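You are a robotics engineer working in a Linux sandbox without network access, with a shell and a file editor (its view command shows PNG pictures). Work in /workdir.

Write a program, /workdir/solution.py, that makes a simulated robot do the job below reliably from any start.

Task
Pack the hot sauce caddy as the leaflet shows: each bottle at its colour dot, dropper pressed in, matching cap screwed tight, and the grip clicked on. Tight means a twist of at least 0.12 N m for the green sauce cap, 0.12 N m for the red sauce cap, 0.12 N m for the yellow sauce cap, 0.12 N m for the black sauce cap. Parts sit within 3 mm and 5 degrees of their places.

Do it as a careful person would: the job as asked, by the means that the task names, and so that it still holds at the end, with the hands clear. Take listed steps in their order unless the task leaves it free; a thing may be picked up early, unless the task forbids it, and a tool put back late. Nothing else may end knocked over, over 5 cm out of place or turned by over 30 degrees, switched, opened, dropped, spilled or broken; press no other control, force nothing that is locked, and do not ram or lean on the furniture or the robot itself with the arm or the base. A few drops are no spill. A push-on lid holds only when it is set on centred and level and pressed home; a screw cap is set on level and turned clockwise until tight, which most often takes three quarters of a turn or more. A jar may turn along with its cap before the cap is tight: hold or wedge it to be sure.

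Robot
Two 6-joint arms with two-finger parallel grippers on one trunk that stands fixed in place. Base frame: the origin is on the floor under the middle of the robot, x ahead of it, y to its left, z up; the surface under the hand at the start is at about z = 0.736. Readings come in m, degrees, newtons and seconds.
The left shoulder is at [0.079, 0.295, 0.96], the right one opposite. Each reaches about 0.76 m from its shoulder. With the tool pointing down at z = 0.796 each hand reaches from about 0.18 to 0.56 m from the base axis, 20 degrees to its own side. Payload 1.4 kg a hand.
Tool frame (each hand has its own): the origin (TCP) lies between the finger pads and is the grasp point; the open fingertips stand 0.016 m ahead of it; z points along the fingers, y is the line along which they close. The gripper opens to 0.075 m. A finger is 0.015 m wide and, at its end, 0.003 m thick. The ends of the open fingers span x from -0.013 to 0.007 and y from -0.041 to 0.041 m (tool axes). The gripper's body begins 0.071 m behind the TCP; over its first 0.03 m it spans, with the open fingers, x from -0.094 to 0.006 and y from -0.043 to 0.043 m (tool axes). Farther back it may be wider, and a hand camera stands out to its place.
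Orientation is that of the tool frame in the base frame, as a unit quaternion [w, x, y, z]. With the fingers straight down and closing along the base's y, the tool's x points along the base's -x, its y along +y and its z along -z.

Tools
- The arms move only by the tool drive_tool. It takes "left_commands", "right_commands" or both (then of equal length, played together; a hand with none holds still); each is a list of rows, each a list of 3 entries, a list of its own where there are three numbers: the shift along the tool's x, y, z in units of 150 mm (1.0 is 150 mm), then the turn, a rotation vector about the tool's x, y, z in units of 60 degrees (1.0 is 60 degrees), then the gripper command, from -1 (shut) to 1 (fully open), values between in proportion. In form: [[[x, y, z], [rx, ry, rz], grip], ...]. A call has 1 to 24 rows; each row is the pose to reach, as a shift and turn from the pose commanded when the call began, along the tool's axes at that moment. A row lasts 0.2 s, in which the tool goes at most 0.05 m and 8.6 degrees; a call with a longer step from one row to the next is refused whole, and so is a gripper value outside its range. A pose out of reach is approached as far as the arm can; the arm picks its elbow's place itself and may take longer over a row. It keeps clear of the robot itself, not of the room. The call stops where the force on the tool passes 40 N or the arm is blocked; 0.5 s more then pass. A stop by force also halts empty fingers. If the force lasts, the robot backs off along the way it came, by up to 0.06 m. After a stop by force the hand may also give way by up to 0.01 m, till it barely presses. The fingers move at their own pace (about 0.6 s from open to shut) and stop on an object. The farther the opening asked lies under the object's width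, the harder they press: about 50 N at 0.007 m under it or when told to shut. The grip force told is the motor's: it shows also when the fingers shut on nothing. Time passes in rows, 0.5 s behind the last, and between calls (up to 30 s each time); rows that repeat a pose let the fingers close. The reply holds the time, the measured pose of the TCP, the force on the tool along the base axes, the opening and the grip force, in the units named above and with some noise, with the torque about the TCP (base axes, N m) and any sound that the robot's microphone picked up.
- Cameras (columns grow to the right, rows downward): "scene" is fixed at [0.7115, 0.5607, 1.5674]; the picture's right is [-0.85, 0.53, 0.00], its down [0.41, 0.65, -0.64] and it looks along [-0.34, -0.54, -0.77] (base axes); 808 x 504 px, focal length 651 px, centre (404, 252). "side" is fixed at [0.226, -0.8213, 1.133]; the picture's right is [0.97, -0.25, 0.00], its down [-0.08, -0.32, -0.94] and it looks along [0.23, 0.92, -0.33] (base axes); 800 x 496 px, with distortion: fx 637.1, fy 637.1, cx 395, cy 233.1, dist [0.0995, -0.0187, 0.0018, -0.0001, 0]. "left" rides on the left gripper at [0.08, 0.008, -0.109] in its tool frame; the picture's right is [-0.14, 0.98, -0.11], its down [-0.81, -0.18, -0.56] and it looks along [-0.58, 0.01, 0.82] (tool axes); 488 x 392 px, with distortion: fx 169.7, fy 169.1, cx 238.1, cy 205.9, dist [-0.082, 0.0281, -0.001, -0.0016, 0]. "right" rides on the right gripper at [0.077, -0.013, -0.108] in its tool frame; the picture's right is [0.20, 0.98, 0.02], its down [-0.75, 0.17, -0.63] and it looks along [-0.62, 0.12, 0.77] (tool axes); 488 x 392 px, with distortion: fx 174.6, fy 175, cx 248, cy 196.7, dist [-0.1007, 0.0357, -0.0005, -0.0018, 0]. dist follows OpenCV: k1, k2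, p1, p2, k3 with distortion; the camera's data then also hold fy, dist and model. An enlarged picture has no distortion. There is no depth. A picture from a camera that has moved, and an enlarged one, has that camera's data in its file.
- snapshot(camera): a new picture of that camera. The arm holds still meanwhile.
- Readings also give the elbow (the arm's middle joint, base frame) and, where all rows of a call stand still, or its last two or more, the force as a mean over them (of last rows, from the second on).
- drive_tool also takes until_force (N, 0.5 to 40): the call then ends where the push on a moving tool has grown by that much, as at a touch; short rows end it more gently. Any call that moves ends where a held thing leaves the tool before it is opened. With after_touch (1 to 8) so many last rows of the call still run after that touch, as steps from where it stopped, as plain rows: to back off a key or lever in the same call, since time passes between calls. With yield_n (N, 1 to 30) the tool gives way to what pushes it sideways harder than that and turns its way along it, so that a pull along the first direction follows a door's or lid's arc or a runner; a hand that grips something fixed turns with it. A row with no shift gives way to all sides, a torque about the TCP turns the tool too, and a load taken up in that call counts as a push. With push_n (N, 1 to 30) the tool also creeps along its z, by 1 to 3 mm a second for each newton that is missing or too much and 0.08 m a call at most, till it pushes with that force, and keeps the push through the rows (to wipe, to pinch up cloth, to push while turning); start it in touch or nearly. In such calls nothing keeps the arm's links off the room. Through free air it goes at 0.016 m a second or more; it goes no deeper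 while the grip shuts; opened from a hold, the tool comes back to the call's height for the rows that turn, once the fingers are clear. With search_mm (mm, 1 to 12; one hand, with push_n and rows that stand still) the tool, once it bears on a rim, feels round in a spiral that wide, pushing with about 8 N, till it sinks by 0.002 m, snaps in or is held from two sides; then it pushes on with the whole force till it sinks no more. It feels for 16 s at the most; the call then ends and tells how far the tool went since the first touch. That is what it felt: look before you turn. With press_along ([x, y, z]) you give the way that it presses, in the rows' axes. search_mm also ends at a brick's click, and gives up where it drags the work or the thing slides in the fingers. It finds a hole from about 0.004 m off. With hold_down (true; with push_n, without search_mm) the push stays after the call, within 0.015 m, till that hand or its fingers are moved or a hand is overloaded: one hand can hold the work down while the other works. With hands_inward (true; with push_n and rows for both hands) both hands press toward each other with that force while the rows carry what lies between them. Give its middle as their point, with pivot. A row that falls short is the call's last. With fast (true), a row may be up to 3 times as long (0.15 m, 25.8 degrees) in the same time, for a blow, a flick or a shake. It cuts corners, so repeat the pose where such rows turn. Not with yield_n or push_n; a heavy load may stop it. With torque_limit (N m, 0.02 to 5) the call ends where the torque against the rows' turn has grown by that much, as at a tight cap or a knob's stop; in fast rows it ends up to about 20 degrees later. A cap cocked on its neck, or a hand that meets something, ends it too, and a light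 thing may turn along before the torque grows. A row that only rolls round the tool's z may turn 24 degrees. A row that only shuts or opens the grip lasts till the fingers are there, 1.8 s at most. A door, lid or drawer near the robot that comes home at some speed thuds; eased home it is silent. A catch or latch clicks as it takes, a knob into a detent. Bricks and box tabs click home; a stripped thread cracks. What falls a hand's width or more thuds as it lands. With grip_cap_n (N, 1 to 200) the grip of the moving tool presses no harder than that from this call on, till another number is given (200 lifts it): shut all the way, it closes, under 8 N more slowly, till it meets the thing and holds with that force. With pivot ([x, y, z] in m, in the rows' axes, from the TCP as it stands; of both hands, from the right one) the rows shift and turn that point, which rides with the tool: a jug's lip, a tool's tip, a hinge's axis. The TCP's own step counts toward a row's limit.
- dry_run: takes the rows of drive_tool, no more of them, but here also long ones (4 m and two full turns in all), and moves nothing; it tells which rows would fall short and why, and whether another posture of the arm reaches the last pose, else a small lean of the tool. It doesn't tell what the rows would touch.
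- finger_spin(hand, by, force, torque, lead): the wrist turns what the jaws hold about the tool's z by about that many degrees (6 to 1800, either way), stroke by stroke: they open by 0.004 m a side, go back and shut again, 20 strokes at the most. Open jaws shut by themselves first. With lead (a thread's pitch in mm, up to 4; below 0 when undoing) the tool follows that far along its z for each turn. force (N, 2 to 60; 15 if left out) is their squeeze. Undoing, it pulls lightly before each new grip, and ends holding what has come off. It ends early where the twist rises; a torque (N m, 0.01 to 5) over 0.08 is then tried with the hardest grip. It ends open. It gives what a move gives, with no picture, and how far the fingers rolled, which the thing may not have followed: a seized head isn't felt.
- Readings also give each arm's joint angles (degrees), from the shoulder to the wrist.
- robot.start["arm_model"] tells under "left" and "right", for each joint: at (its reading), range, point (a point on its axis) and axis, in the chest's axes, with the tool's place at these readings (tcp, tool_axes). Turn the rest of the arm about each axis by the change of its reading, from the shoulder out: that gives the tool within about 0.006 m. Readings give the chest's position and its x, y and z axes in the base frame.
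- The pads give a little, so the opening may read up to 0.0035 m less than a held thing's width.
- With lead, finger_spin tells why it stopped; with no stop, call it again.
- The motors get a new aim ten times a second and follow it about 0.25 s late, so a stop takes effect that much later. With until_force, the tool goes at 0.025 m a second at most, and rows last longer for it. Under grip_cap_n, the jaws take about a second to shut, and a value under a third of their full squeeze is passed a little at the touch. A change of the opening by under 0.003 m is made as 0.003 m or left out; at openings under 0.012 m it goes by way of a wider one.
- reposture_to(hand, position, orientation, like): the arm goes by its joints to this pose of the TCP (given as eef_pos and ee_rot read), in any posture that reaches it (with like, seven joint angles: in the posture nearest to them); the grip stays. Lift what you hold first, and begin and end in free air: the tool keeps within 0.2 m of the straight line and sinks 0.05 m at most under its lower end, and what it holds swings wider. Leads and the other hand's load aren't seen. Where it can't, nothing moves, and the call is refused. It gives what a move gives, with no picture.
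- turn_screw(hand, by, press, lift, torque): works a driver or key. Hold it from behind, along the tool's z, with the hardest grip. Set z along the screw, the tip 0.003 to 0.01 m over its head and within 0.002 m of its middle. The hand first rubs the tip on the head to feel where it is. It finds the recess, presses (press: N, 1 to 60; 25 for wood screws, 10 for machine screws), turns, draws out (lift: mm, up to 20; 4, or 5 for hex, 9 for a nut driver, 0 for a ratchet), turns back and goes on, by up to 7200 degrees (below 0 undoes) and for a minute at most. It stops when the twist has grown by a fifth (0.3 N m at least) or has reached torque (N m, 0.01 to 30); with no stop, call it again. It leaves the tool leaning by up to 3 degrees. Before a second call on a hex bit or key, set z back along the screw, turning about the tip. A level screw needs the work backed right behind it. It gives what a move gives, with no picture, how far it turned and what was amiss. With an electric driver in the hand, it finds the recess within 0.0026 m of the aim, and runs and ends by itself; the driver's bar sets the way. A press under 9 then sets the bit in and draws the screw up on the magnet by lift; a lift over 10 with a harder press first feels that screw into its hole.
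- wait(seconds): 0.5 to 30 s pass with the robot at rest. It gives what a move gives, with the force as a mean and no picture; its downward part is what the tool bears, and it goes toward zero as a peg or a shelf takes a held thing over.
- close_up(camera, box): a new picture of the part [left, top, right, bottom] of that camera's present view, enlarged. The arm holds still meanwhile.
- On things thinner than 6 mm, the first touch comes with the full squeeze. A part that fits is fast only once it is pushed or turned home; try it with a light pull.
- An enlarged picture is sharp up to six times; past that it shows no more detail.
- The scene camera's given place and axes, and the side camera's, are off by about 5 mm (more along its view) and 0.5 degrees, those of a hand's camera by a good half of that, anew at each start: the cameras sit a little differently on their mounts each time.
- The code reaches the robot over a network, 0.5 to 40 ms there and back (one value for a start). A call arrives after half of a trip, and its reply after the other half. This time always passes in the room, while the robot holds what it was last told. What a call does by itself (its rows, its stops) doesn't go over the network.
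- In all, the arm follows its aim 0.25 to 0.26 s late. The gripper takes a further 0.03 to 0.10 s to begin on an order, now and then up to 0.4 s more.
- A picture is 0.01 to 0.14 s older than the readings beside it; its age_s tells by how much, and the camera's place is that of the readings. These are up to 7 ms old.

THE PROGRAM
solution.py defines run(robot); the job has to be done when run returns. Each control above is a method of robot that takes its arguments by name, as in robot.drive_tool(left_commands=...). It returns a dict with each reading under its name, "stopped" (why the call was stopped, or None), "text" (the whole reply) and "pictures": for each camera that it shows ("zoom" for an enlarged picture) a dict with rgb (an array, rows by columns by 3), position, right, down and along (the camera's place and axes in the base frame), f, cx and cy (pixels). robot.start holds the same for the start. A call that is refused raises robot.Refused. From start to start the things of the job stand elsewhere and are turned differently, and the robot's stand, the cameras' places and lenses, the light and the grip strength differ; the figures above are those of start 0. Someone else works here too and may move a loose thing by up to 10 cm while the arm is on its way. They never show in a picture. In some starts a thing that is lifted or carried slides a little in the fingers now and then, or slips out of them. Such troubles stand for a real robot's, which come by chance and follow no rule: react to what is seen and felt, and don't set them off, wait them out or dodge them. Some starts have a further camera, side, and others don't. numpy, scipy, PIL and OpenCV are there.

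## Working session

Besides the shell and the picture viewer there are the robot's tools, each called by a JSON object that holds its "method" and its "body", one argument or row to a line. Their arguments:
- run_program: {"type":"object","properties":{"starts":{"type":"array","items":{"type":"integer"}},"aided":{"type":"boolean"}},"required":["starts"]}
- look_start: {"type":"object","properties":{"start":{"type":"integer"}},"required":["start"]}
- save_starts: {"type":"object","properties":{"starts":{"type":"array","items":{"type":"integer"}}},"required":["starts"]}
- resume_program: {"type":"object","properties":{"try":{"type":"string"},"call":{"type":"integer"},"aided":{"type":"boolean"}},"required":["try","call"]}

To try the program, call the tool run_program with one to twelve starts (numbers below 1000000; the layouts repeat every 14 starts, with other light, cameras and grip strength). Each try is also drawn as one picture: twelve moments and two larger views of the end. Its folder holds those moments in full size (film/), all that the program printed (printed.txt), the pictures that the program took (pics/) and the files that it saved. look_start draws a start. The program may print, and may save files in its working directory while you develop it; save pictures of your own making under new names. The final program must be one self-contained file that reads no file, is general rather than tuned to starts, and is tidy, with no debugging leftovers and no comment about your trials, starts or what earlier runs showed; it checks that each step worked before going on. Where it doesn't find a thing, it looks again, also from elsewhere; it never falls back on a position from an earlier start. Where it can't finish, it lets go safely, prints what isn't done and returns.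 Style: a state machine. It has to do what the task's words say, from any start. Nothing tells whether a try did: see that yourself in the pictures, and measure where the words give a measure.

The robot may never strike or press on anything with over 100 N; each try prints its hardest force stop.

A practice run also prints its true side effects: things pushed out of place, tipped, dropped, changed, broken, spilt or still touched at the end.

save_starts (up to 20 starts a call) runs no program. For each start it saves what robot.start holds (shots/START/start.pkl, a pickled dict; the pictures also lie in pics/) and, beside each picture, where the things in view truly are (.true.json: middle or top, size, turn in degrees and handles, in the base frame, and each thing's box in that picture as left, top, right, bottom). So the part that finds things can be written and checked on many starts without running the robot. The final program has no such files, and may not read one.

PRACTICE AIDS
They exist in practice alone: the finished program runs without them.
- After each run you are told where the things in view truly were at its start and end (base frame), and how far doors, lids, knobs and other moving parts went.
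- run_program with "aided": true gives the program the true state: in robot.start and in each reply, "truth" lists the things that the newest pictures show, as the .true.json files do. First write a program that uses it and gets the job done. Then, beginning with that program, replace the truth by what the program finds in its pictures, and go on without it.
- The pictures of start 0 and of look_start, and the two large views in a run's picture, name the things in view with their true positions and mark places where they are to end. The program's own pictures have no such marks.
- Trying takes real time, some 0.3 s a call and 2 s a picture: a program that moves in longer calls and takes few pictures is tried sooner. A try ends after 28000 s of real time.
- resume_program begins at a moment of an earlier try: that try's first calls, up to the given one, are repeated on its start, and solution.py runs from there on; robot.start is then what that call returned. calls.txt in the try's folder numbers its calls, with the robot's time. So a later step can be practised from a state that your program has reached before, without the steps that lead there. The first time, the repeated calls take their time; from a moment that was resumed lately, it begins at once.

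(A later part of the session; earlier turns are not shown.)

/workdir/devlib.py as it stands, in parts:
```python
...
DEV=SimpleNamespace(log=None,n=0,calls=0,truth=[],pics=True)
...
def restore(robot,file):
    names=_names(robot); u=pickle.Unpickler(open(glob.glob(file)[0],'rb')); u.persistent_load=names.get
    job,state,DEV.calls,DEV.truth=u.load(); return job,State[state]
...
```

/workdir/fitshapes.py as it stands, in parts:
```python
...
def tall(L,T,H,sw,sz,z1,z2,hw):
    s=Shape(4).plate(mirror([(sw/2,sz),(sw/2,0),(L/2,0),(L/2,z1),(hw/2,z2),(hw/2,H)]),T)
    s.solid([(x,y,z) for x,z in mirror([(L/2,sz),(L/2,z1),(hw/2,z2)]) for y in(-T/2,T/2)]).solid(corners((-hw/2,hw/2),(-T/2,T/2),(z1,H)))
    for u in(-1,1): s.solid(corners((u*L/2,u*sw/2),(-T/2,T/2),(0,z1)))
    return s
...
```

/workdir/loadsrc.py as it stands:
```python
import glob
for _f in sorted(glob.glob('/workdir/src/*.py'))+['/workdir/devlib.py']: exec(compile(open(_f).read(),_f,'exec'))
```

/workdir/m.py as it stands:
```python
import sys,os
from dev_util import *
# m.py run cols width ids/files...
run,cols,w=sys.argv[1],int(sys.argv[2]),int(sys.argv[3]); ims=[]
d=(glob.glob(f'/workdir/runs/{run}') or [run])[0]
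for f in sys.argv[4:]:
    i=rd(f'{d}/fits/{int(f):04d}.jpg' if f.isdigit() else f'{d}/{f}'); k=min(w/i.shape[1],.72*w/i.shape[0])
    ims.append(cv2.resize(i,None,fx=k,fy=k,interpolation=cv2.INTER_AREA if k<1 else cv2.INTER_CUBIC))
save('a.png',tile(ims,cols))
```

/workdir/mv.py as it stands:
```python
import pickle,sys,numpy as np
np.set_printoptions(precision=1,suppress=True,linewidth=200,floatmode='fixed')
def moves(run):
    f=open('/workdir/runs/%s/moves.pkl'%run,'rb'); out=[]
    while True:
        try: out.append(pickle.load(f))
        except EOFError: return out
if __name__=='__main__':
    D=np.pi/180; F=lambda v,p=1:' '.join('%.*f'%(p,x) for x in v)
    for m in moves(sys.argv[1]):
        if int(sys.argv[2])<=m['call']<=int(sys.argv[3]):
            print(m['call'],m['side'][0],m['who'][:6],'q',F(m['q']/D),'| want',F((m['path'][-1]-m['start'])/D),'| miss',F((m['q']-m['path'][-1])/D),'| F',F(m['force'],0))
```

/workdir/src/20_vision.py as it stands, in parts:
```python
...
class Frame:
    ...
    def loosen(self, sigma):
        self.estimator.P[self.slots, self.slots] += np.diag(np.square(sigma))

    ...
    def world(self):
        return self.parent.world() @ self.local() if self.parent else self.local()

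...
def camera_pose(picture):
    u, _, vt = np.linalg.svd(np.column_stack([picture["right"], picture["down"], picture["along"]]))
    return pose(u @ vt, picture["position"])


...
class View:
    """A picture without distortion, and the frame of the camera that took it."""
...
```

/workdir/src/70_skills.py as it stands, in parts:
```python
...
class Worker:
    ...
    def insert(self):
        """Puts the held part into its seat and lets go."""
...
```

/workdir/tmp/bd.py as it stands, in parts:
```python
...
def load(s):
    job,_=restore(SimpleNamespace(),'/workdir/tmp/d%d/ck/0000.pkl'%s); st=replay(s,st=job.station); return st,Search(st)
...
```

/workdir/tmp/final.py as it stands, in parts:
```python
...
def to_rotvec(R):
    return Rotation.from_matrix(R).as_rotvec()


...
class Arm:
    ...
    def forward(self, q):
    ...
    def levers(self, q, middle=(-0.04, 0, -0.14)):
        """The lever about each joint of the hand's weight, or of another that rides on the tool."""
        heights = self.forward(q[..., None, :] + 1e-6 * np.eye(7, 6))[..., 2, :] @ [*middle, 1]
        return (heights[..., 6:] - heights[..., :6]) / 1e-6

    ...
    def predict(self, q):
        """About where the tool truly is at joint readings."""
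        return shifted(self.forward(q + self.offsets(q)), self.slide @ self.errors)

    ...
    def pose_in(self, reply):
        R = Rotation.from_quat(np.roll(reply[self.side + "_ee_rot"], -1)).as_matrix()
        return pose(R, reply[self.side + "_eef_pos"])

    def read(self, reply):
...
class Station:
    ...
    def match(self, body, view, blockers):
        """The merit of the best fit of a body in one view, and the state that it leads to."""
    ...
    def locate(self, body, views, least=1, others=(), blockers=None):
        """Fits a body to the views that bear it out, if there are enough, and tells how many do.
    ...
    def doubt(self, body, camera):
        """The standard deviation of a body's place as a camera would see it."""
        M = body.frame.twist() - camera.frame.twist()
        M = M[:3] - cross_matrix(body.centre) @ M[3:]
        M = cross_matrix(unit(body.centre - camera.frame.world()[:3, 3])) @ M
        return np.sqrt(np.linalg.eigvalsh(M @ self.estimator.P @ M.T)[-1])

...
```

View /workdir/tmp/a.png

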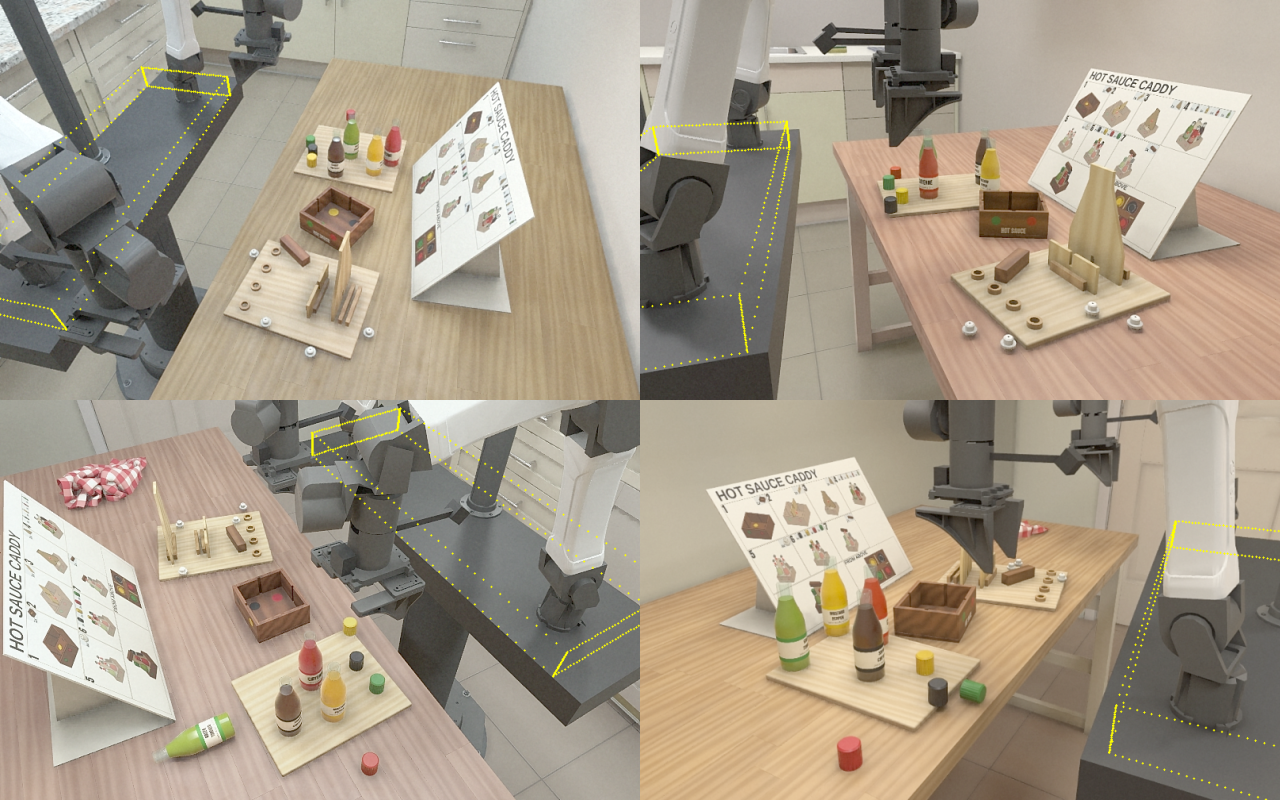

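```bash
cd /workdir && cat >> devlib.py <<'E'
def fake_read(arm,q,gap=.06):
    T=arm.forward(q); s=arm.side
    arm.read({s+'_joint angles':np.insert(q/DEG,2,0),s+'_ee_rot':np.roll(Rotation.from_matrix(T[:3,:3]).as_quat(),1),s+'_eef_pos':T[:3,3],'chest position':np.array([0,0,.96]),s+'_finger_gap':gap,s+'_ft_torque':[0,0,0],s+'_force':[0,0,0]})
def picture_of(run,call):
    import json
    d='/workdir/runs/'+run; calls=[l.split() for l in open(d+'/calls.txt')]; k=[int(c[0]) for c in calls if c[-1]=='close_up'].index(call)
    f=sorted(glob.glob(d+'/pics/*zoom*.png'),key=lambda f:int(f.split('/')[-1].split('_')[0]))[k]
    p=json.load(open(f[:-4]+'.json')); p['rgb']=cv2.imread(f)[...,::-1].copy(); return p
E
ls runs/032_start10/pics | sed -n '20,24p'; cat > tmp/e1.py <<'E'
exec(open('/workdir/loadsrc.py').read()); sys.path.append('/workdir'); from mv import moves; os.chdir('/workdir/tmp')
job,_=restore(SimpleNamespace(),'/workdir/runs/032_start10/ck/0300.pkl'); st=job.station; e=st.estimator
M={m['call']:m for m in moves('032_start10')}; L,R=st.arms
for a in st.arms:
    sd=np.sqrt(np.diag(e.P))[a.slots]; u=np.r_[[DEG]*6,[MM]*3,[DEG]*4]; print(a.side,a.errors[:13]/u,'\n   sd',np.round(sd[:13]/u,2).tolist())
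fake_read(L,M[301]['q']); fake_read(R,M[302]['q']); print('levers',R.levers(R.q)/MM)
views=[View(picture_of('032_start10',c),st.cameras[n].frame) for c,n in zip(range(303,307),('left','right','scene','side'))]
st.tall.frame.loosen(st.tall.play); print('doubt',st.doubt(st.tall,st.cameras['right'])/MM)
T0=R.world(); e0=R.errors.copy(); i=R.slots.start+13; e.P[i:i+6,i:i+6]+=np.eye(6)*(2*DEG)**2
print(st.locate(st.tall,views)); T1=R.world(); print((R.errors-e0)[13:]/DEG,(T1-T0)[:3,3]/MM,to_rotvec(T1[:3,:3]@T0[:3,:3].T)/DEG)
print(open('log.txt').read())
E
python tmp/e1.py; ./L 032_start10 36 200 200 -f | grep fit | cut -c1-125 | head -50
```

```text
011_zoom.png
012_zoom.json
012_zoom.png
013_zoom.json
013_zoom.png
left [-0.4 -0.9  0.3  1.0 -1.0 -1.8  1.6  4.1  0.5  1.7  0.8  4.5  4.7] 
   sd [0.14, 0.16, 0.21, 0.16, 0.1, 0.2, 0.8, 0.85, 2.76, 0.27, 0.77, 1.88, 6.58]
right [ 0.5 -0.1  0.2  6.2  1.4 -2.3  0.7 -8.0 -1.1  0.8  0.5  3.4 -0.4] 
   sd [0.15, 0.18, 0.47, 0.48, 0.11, 0.26, 1.41, 1.03, 2.77, 0.51, 0.94, 2.12, 9.87]
levers [  0.0 522.8 306.7  66.6  -0.3  -0.2]
doubt 2.3871801890019744
4
[ 0.4 -0.8  1.5  1.9 -1.9 -2.2] [-13.8   2.0  -4.2] [-1.0  2.5  3.3]
[300]   fit tall divider x2 8 #1 le 0.93/0.8 d2.7 #2 ri 0.80/0.8 d19.4 #3 sc 0.78/0.6 d0.2 #4 si 0.91/0.8 d0.4

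[41] fit caddy x2 17 #3 le 0.95/1.0 d22.4 #4 ri 0.96/1.0 d47.8 #5 sc 0.99/1.0 d30.6 #6 si 0.95/1.0 d23.8
[45] fit green bottle x2 3 #7 le 0.96/0.9 d2.3 #8 ri 0.95/0.9 d1.3 #9 sc 0.95/1.0 d0.9 #10 si 0.80/1.0 d2.1
[49] fit red bottle x2 3 #11 le 0.89/1.0 d0.9 #12 ri 0.86/0.7 d1.5 #13 sc 0.96/0.8 d0.8 #14 si 0.94/1.0 d1.0
[53] fit yellow bottle x2 1 #15 le 0.88/1.0 d0.7 #16 ri 0.96/1.0 d0.6 #17 sc 0.96/1.0 d0.5 #18 si 0.98/1.0 d0.8
[57] fit black bottle x2 1 #19 le 0.94/1.0 d1.0 #20 ri 0.96/1.0 d0.6 #21 sc 0.99/1.0 d1.1 #22 si 0.98/1.0 d1.1
[61] fit tall divider x2 10 #23 le 0.83/0.5 d2.8 #24 ri !0.51/0.2 d2.8 #25 sc 0.88/1.0 d3.0 #26 si 0.86/0.6 d3.0
[65] fit low divider x2 4 #27 le 0.80/1.0 d2.7 #28 ri 0.78/0.7 d2.5 #29 sc 0.98/1.0 d2.1 #30 si 0.84/1.0 d2.6
[69] fit grip x2 8 #31 le 1.00/1.0 d0.8 #32 ri 0.98/1.0 d1.7 #33 sc 1.00/1.0 d1.2 #34 si 0.96/1.0 d0.8
[73] fit green cap x2 11 #35 le 0.97/1.0 d1.1 #36 ri 0.91/1.0 d1.5 #37 sc 0.97/1.0 d1.2 #38 si 0.95/1.0 d1.3
[77] fit red cap x2 1 #39 le 0.93/0.6 d0.6 #40 ri 0.91/1.0 d0.7 #41 sc 0.98/1.0 d0.7 #42 si 0.99/1.0 d0.6
[81] fit yellow cap x2 4 #43 le 0.98/1.0 d1.3 #44 ri 0.88/1.0 d1.9 #45 sc 0.99/1.0 d1.4 #46 si 0.98/0.8 d1.3
[85] fit black cap x2 1 #47 le 0.95/1.0 d0.7 #48 ri 0.87/0.9 d0.6 #49 sc 0.94/1.0 d0.6 #50 si 0.96/1.0 d0.8
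[89] fit dropper x2 1 #51 le 0.93/1.0 d1.1 #52 ri 0.90/1.0 d1.1 #53 sc 0.87/1.0 d1.1 #54 si 0.99/1.0 d1.1
[93] fit dropper x2 1 #55 le 0.88/1.0 d1.2 #56 ri 0.90/1.0 d1.5 #57 sc 0.92/1.0 d1.4 #58 si 0.98/1.0 d1.2
[97] fit dropper x2 0 #59 le !0.37/1.0 d0.0 #60 ri !0.41/1.0 d0.0 #61 sc !0.41/1.0 d0.0 #62 si !0.40/1.0 d0.0
[101] fit dropper x2 0 #63 le !0.57/1.0 d0.0 #64 ri !0.29/0.9 d0.0 #65 sc !0.24/1.0 d0.0 #66 si !0.37/1.0 d0.0
[105] fit dropper x2 0 #67 le !0.69/1.0 d0.0 #68 ri !0.31/1.0 d0.0 #69 sc !0.18/1.0 d0.0 #70 si !0.53/1.0 d0.0
[109] fit dropper x2 1 #71 le 0.68/1.0 d1.8 #72 ri 0.65/1.0 d2.0 #73 sc !0.40/1.0 d2.2 #74 si 0.66/1.0 d1.9
[115] fit caddy x2 4 #75 le 0.97/1.0 d1.2 #76 ri 0.98/1.0 d4.0 #77 sc 1.00/1.0 d0.6 #78 si 0.96/0.9 d0.5
[119] fit green bottle x2 3 #79 le 0.93/0.7 d0.5 #80 ri 0.90/0.7 d0.7 #81 sc 0.96/1.0 d0.1 #82 si 0.94/0.7 d0.1
[122] fit red bottle x2 0 #83 le 0.96/1.0 d0.1 #84 sc 0.96/0.8 d0.2 #85 si 0.96/1.0 d0.1
[125] fit yellow bottle x2 1 #86 le 0.89/1.0 d0.2 #87 sc 0.96/1.0 d0.1 #88 si 0.96/1.0 d0.1
[129] fit black bottle x2 0 #89 le 0.91/1.0 d0.1 #90 sc 0.98/1.0 d0.2 #91 si 0.96/1.0 d0.1
[133] fit tall divider x2 4 #92 le 0.95/0.8 d0.2 #93 ri 0.88/0.3 d0.9 #94 sc 0.96/0.9 d0.2 #95 si 0.95/0.7 d0.3
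[137] fit low divider x2 1 #96 le 0.93/0.8 d0.2 #97 ri 0.97/0.8 d0.3 #98 sc 0.94/0.7 d0.2 #99 si 0.92/0.8 d0.2
[140] fit grip x2 1 #100 le 1.00/1.0 d0.2 #101 ri 1.00/1.0 d0.2 #102 si 0.95/1.0 d0.1
[143] fit green cap x2 0 #103 le 0.95/1.0 d0.1 #104 sc 0.98/1.0 d0.3 #105 si 0.97/1.0 d0.2
[146] fit red cap x2 1 #106 le 0.97/1.0 d0.3 #107 sc 0.98/1.0 d0.2 #108 si 1.00/1.0 d0.0
[149] fit yellow cap x2 0 #109 le 0.99/1.0 d0.1 #110 sc 0.99/1.0 d0.1 #111 si 0.98/0.8 d0.1
[152] fit black cap x2 0 #112 le 0.96/1.0 d0.1 #113 sc 0.96/1.0 d0.1 #114 si 0.96/1.0 d0.1
[156] fit dropper x2 2 #115 le 0.97/1.0 d0.2 #116 ri 0.94/1.0 d0.2 #117 sc 0.90/1.0 d0.2 #118 si 0.98/1.0 d0.2
[160] fit dropper x2 3 #119 le 0.95/1.0 d0.3 #120 ri 0.93/1.0 d0.3 #121 sc 0.85/0.5 d0.4 #122 si 0.98/1.0 d0.3
[163] fit dropper x2 1 #123 le !0.63/1.0 d0.9 #124 sc !0.33/1.0 d0.9 #125 si 0.70/1.0 d0.9
[198] fit dropper x2 0 #126 le !0.33/1.0 d0.0 #127 sc !0.17/1.0 d0.0 #128 si !0.37/1.0 d0.0
```

```bash
cd /workdir && python - <<'E'
s=open('tmp/e1.py').read()
s=s.replace("i=R.slots.start+13; e.P[i:i+6,i:i+6]+=np.eye(6)*(2*DEG)**2","i=R.slots.start+6; e.P[i:i+3,i:i+3]+=np.eye(3)*(.015)**2")
s+='''
print('model error before',(T0-R.forward(R.q))[:3,3]/MM,'after',(T1-R.forward(R.q))[:3,3]/MM)
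for c,m in M.items():
    if m['side']=='right' and m['who']=='travel' and c<303: R.errors=e0; print(c,m['q']/DEG,(R.predict(m['q'])-R.forward(m['q']))[:3,3]/MM)
'''
exec(s)
E
cd /workdir; python m.py tmp 3 460 2 3
```

```text
left [-0.4 -0.9  0.3  1.0 -1.0 -1.8  1.6  4.1  0.5  1.7  0.8  4.5  4.7] 
   sd [0.14, 0.16, 0.21, 0.16, 0.1, 0.2, 0.8, 0.85, 2.76, 0.27, 0.77, 1.88, 6.58]
right [ 0.5 -0.1  0.2  6.2  1.4 -2.3  0.7 -8.0 -1.1  0.8  0.5  3.4 -0.4] 
   sd [0.15, 0.18, 0.47, 0.48, 0.11, 0.26, 1.41, 1.03, 2.77, 0.51, 0.94, 2.12, 9.87]
levers [  0.0 522.8 306.7  66.6  -0.3  -0.2]
doubt 2.3871801890019744
4
[ 0.0  0.0  0.0  0.1 -0.0  0.0] [-24.2  -0.4  -3.9] [-0.1  0.4  0.1]
[300]   fit tall divider x2 11 #1 le 0.94/0.8 d2.7 #2 ri 0.96/0.8 d25.1 #3 sc 0.80/0.6 d0.2 #4 si 0.92/0.8 d0.3

model error before [  4.8  -7.3 -22.4] after [-19.3  -7.7 -26.3]
5 [-55.7   1.4  93.9  79.1  60.2 -84.6] [10.3 25.5 -6.9]
111 [ -3.5 -10.9 104.4  74.3  89.1   2.1] [-1.6  2.9 -4.2]
205 [-17.5  -5.7 101.6  55.3  63.9 -16.0] [  1.6  10.1 -14.1]
246 [ -5.2  12.8  84.7  71.7  80.5 -31.0] [-0.7  4.8 -5.1]
302 [25.4 54.9 31.0 50.2 92.0  6.8] [  4.5  -6.2 -22.7]
```

View /workdir/tmp/a.png

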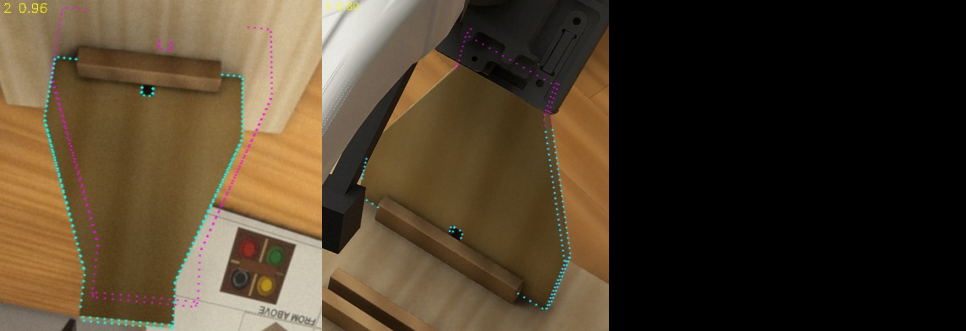

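```bash
cd /workdir && python - <<'E'
s=open('tmp/e1.py').read().split("views=")[0]
exec(s)
import dev_util
start=dev_util.load(10); mount=inv(R.pose_in(start))@camera_pose(start['pictures']['right'])
for c,mc in((304,302),(249,246),(208,205)):
    print(c,np.array(picture_of('032_start10',c)['position'])/MM,(R.forward(M[mc]['q'])@mount)[:3,3]/MM)
print(start['chest position'])
E
./L 032_start10 300 440 130 -f | grep "fit\|TROUB" | head -8;  ./L 032_start10 410 900 130 -f | grep "fit tall" | head -20
```

```text
left [-0.4 -0.9  0.3  1.0 -1.0 -1.8  1.6  4.1  0.5  1.7  0.8  4.5  4.7] 
   sd [0.14, 0.16, 0.21, 0.16, 0.1, 0.2, 0.8, 0.85, 2.76, 0.27, 0.77, 1.88, 6.58]
right [ 0.5 -0.1  0.2  6.2  1.4 -2.3  0.7 -8.0 -1.1  0.8  0.5  3.4 -0.4] 
   sd [0.15, 0.18, 0.47, 0.48, 0.11, 0.26, 1.41, 1.03, 2.77, 0.51, 0.94, 2.12, 9.87]
levers [  0.0 522.8 306.7  66.6  -0.3  -0.2]
304 [ 483.4  -95.2 1003.5] [ 483.5  -95.1 1003.2]
249 [ 302.1 -389.3 1085.7] [ 302.2 -389.6 1085.6]
208 [ 249.5 -377.7 1070.5] [ 249.5 -377.9 1070.3]
[0.0, 0.0, 0.96]
[300] fit low divider x2 5 #179 le 0.85/0.6 d1.3 #180 ri 0.90/0.4 d1.3 #181 sc 0.92/0.5 d1.3 #182 si 0.92/0.5 d1.3
[306] fit tall divider x2 5 #183 le 0.88/0.8 d2.7 #184 ri !0.21/0.8 d0.3 #185 sc 0.67/0.6 d0.2 #186 si 0.91/0.7 d0.3
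[312] TROUBLE DIVIDERS the fingers missed the tall divider
[328] fit green bottle x2 15 #187 le 0.97/1.0 d5.0 #188 sc 0.95/1.0 d0.2 #189 si 0.94/0.7 d0.1
[331] fit red bottle x2 4 #190 le 0.94/1.0 d0.4 #191 sc 0.95/0.8 d0.3 #192 si 0.95/1.0 d0.2
[335] fit yellow bottle x2 1 #193 le 0.89/1.0 d0.1 #194 ri 0.88/0.5 d1.4 #195 sc 0.96/1.0 d0.1 #196 si 0.98/1.0 d0.1
[339] fit black bottle x2 3 #197 le 0.96/1.0 d0.3 #198 ri 0.95/0.7 d0.2 #199 sc 0.97/1.0 d0.2 #200 si 0.95/1.0 d0.2
[343] fit tall divider x2 5 #201 le 0.89/0.6 d0.7 #202 ri 0.89/0.6 d0.8 #203 sc 0.96/0.9 d0.1 #204 si 0.95/0.8 d0.2
[422] fit tall divider x2 1 #247 le 0.88/0.8 d1.1 #248 ri !0.18/0.8 d0.1 #249 sc 0.64/0.6 d0.1 #250 si 0.94/0.8 d0.2
[462] fit tall divider x2 2 #265 le 0.94/0.8 d0.1 #266 ri 0.92/0.8 d0.4 #267 sc 0.97/0.9 d0.1 #268 si 0.90/0.4 d0.1
[529] fit tall divider x2 2 #299 le 0.88/0.8 d1.9 #300 ri !0.13/0.8 d0.0 #301 sc 0.71/0.6 d0.0 #302 si 0.95/0.8 d0.0
[568] fit tall divider x2 6 #319 le 0.94/0.8 d0.1 #320 ri 0.86/0.2 d0.6 #321 sc 0.96/0.9 d0.1 #322 si 0.89/0.4 d0.1
[607] fit tall divider x2 1 #355 le 0.89/0.8 d0.7 #356 ri !0.21/0.8 d0.1 #357 sc 0.68/0.6 d0.1 #358 si 0.94/0.8 d0.1
[641] fit tall divider x2 3 #372 le 0.95/0.8 d0.5 #373 ri 0.90/0.3 d0.4 #374 sc 0.96/0.9 d0.1 #375 si 0.94/0.8 d0.2
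[674] fit tall divider x2 0 #403 le 0.90/0.8 d0.6 #404 ri !0.18/0.8 d0.2 #405 sc 0.67/0.6 d0.2 #406 si 0.94/0.8 d0.2
[712] fit tall divider x2 4 #419 le 0.90/0.4 d0.4 #420 ri 0.92/0.8 d1.9 #421 sc 0.97/0.9 d0.1 #422 si 0.95/0.8 d0.2
[752] fit tall divider x2 0 #454 le 0.92/0.8 d0.6 #455 ri !0.22/0.8 d0.1 #456 sc 0.68/0.6 d0.0 #457 si 0.95/0.7 d0.1
[788] fit tall divider x2 2 #472 le 0.95/0.8 d0.5 #473 ri 0.93/0.8 d0.2 #474 sc 0.96/0.9 d0.2 #475 si 0.90/0.4 d0.2
[822] fit tall divider x2 1 #503 le 0.92/0.8 d1.0 #504 ri !0.18/0.8 d0.1 #505 sc 0.67/0.6 d0.1 #506 si 0.94/0.7 d0.1
[859] fit tall divider x2 1 #523 le 0.94/0.8 d0.5 #524 sc 0.96/0.9 d0.3 #525 si 0.88/0.3 d0.3
```

```bash
cd /workdir && cat > tmp/e2.py <<'E'
exec(open('/workdir/loadsrc.py').read()); sys.path.append('/workdir'); from mv import moves; import re
for d in sorted(glob.glob('/workdir/runs/%s_*'%sys.argv[1])):
    r=os.path.basename(d); M=moves(r); job,_=restore(SimpleNamespace(),sorted(glob.glob(d+'/ck/*'))[-1]); st=job.station
    tr=[t for t in DEV.truth if t['name']=='tall divider']
    print(r,'scale %.3f true %.3f'%(st.scale,max(tr[0]['size'])/.176 if tr else 0))
    for a in st.arms:
        o=[]; seen=set()
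        for l in open(d+'/log.txt'):
            g=re.match(r'\[(\d+)\] +fit (.*?) x2.* %s (!?)([-\d.]+)/([\d.]+) d([\d.]+)'%a.side[:2],l)
            if not g or float(g[5])<.45: continue
            m=[m for m in M if m['side']==a.side and m['call']<=int(g[1])]
            if not m or m[-1]['call'] in seen: continue
            m=m[-1]; seen.add(m['call'])
            if m['who']=='travel' and (m['q'][2]<50*DEG or (float(g[6])>7 and m['call']>120)): o.append('%d:q%.0f %s%s d%s'%(m['call'],m['q'][2]/DEG,g[3],g[4],g[6]))
        print('  ',a.side[0],'wt',np.int32(a.slide@a.errors/MM),' '.join(o[:9]))
E
python tmp/e2.py 032
```

```text
032_start0 scale 0.950 true 0.949
   l wt [ 5 -9  7] 257:q49 !0.32 d0.1 311:q101 0.70 d14.3
   r wt [ -3  25 -10] 586:q37 !0.27 d0.1 714:q33 !0.23 d0.5 826:q34 !0.27 d0.4 906:q34 !0.32 d0.4 984:q32 !0.16 d0.2 1073:q37 !0.31 d0.4 1152:q36 !0.25 d0.2
032_start1 scale 0.940 true 0.943
   l wt [-3  0  2] 
   r wt [11  0 -2] 102:q45 0.94 d4.2 145:q31 0.94 d3.3
032_start10 scale 0.993 true 1.000
   l wt [7 1 0] 247:q44 0.97 d2.8
   r wt [26  6 -1] 302:q31 !0.21 d0.3 418:q30 !0.18 d0.1 525:q32 !0.13 d0.0 603:q33 !0.21 d0.1 670:q32 !0.18 d0.2 748:q31 !0.22 d0.1 818:q32 !0.18 d0.1
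032_start12 scale 0.925 true 0.926
   l wt [-9  0  4] 511:q46 0.80 d0.8 1463:q50 0.93 d1.2 2144:q49 0.93 d0.1
   r wt [-1  0  2] 198:q35 0.95 d2.0 837:q48 0.95 d0.9 1757:q49 0.90 d2.7 2212:q44 0.87 d0.4
032_start3 scale 0.958 true 0.960
   l wt [ 5 -4  0] 
   r wt [-6 -4  3] 151:q35 0.98 d0.8
032_start4 scale 1.069 true 1.074
   l wt [-5 -3  0] 104:q45 0.95 d7.2 141:q87 0.92 d11.0 360:q35 0.92 d2.8 545:q44 0.89 d1.7 1006:q65 0.96 d7.4
   r wt [11 -3  0] 222:q45 0.97 d2.8 776:q42 0.90 d0.1
032_start5 scale 1.056 true 1.051
   l wt [9 5 0] 411:q38 0.85 d2.6 509:q31 0.92 d5.1
   r wt [21  3 -3] 339:q31 !0.18 d1.2 597:q103 0.89 d11.5 756:q87 0.94 d10.1 808:q102 0.98 d8.8
032_start7 scale 1.009 true 1.011
   l wt [-3  0  2] 318:q98 0.93 d7.9 443:q44 0.85 d5.2 896:q47 !0.32 d3.1 1542:q49 0.90 d0.9
   r wt [6 0 0] 1660:q49 0.91 d0.9 1964:q49 0.97 d1.0 2168:q46 0.76 d0.7 2214:q47 0.76 d0.1
032_start9 scale 1.054 true 1.057
   l wt [9 0 2] 529:q34 0.92 d0.6
   r wt [15 -3 -1] 224:q32 0.93 d4.2 748:q29 0.90 d0.9 797:q38 0.94 d2.7 813:q35 0.89 d1.2 978:q29 0.98 d0.7 1254:q29 0.93 d0.8
```

```bash
cd /workdir && python mv.py 032_start1 159 172; python mv.py 032_start3 145 163; sed -n '164,172p' runs/032_start1/calls.txt | tr '\n' ';'; python m.py 032_start1 4 340 90 91 92 93
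```

```text
160 r travel q 26.6 5.3 113.4 41.1 98.6 24.9 | want 22.9 -46.6 72.8 -25.2 2.8 8.4 | miss 0.3 0.1 0.5 -0.4 0.2 0.3 | F 0 -0 1
165 r glide q 26.2 6.2 115.2 38.5 98.2 24.8 | want -0.4 0.9 1.4 -2.4 -0.3 -0.2 | miss -0.1 -0.0 0.5 -0.2 -0.1 0.1 | F -0 1 1
166 r settle q 26.6 6.2 115.0 38.5 98.4 24.6 | want 0.3 0.0 -0.5 0.2 0.2 -0.1 | miss 0.1 -0.0 0.3 -0.2 -0.0 -0.1 | F -2 -2 -2
167 r settle q 26.6 5.8 114.9 38.6 98.6 24.9 | want 0.0 -0.3 0.0 0.0 0.1 0.3 | miss -0.0 -0.1 -0.1 0.1 0.1 -0.0 | F 1 0 -0
168 r glide q 26.2 6.3 115.8 37.4 98.3 24.4 | want -0.3 0.9 1.0 -1.5 -0.3 -0.2 | miss -0.0 -0.4 -0.1 0.3 -0.0 -0.3 | F -1 -0 5
169 r let_go q 26.2 6.2 115.7 37.5 98.3 24.4 | want 0.0 0.0 0.0 0.0 0.0 0.0 | miss -0.0 -0.1 -0.1 0.2 0.0 -0.0 | F -0 -0 2
171 r glide q 26.2 5.0 112.0 42.2 98.3 24.4 | want -0.0 -1.2 -3.4 4.6 0.0 -0.0 | miss 0.0 -0.0 -0.3 0.0 -0.0 -0.0 | F -0 0 -2
172 r let_go q 26.1 3.6 107.3 47.6 98.3 24.3 | want -0.0 -1.0 -4.7 5.7 0.0 -0.0 | miss -0.1 -0.4 0.0 -0.3 0.0 -0.0 | F -0 0 -2
146 r glide q 17.0 44.5 57.1 52.7 101.8 18.7 | want 0.0 -0.0 -5.5 5.5 -0.0 0.0 | miss -0.1 0.3 -0.1 0.2 -0.0 -0.0 | F -5 -1 -2
151 r travel q 28.9 55.9 35.5 61.6 81.6 -16.6 | want 11.6 12.0 -22.6 9.6 -20.3 -35.5 | miss 0.2 -0.6 1.0 -0.7 0.1 0.2 | F -5 -2 -2
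156 r glide q 28.4 55.1 39.1 58.7 81.4 -16.8 | want -0.5 -1.0 4.8 -3.8 -0.4 -0.3 | miss 0.1 0.2 -1.2 0.8 0.2 0.1 | F 4 3 0
157 r settle q 28.3 55.0 40.1 58.0 81.2 -16.9 | want -0.1 -0.2 1.2 -0.8 -0.2 -0.1 | miss -0.0 0.1 -0.2 0.2 -0.0 -0.1 | F 5 4 0
158 r glide q 28.4 54.5 41.9 56.6 81.4 -16.6 | want 0.0 -0.5 2.6 -2.1 0.2 0.2 | miss 0.0 0.1 -0.8 0.8 0.0 0.2 | F 5 2 2
159 r let_go q 28.4 54.5 41.9 56.7 81.3 -16.7 | want 0.0 0.0 0.0 0.0 0.0 0.0 | miss 0.0 0.0 0.0 0.0 -0.0 -0.1 | F 2 1 2
161 r glide q 28.4 57.3 32.1 63.8 81.3 -16.7 | want -0.0 2.1 -8.7 6.5 -0.0 -0.0 | miss 0.0 0.4 -0.7 0.4 0.0 0.0 | F -5 -2 -2
162 r let_go q 28.3 55.0 30.2 67.5 81.3 -16.7 | want -0.0 -1.7 -2.7 4.4 -0.0 -0.0 | miss -0.1 -0.6 0.8 -0.7 0.0 -0.0 | F 1 0 -1
164 91.3 s close_up;165 92.8 s drive_tool;166 94.1 s drive_tool;167 95.0 s drive_tool;168 96.5 s drive_tool;169 97.5 s drive_tool;170 99.0 s drive_tool;171 100.5 s drive_tool;172 101.8 s drive_tool;
```

View /workdir/tmp/a.png

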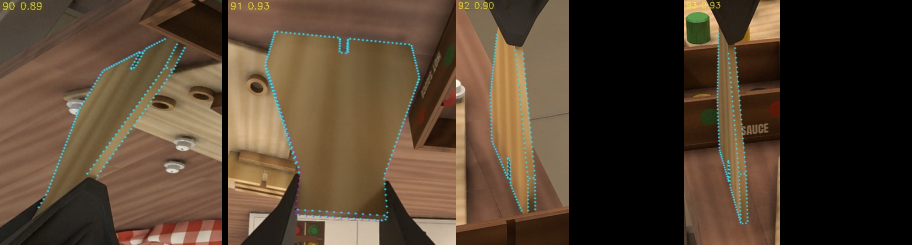

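```bash
cd /workdir && wc -l src/*.py && df -h . | tail -1 && ls runs | tail -30
```

```text
   102 src/00_base.py
   115 src/10_shape.py
   402 src/20_vision.py
   284 src/30_kit.py
   294 src/40_arm.py
   196 src/50_station.py
   150 src/55_search.py
   246 src/60_plan.py
   307 src/70_skills.py
   268 src/80_job.py
  2364 total
/dev/vda        252G  7.1G   75G   9% /
019_start3
029_start0
029_start1
029_start10
029_start11
029_start12
029_start2
029_start3
029_start4
029_start5
029_start6
029_start7
029_start8
029_start9
030_start0
030_start11
030_start2
030_start3
031_start0
032_start0
032_start1
032_start10
032_start12
032_start3
032_start4
032_start5
032_start7
032_start9
033_start10
034_start3
```

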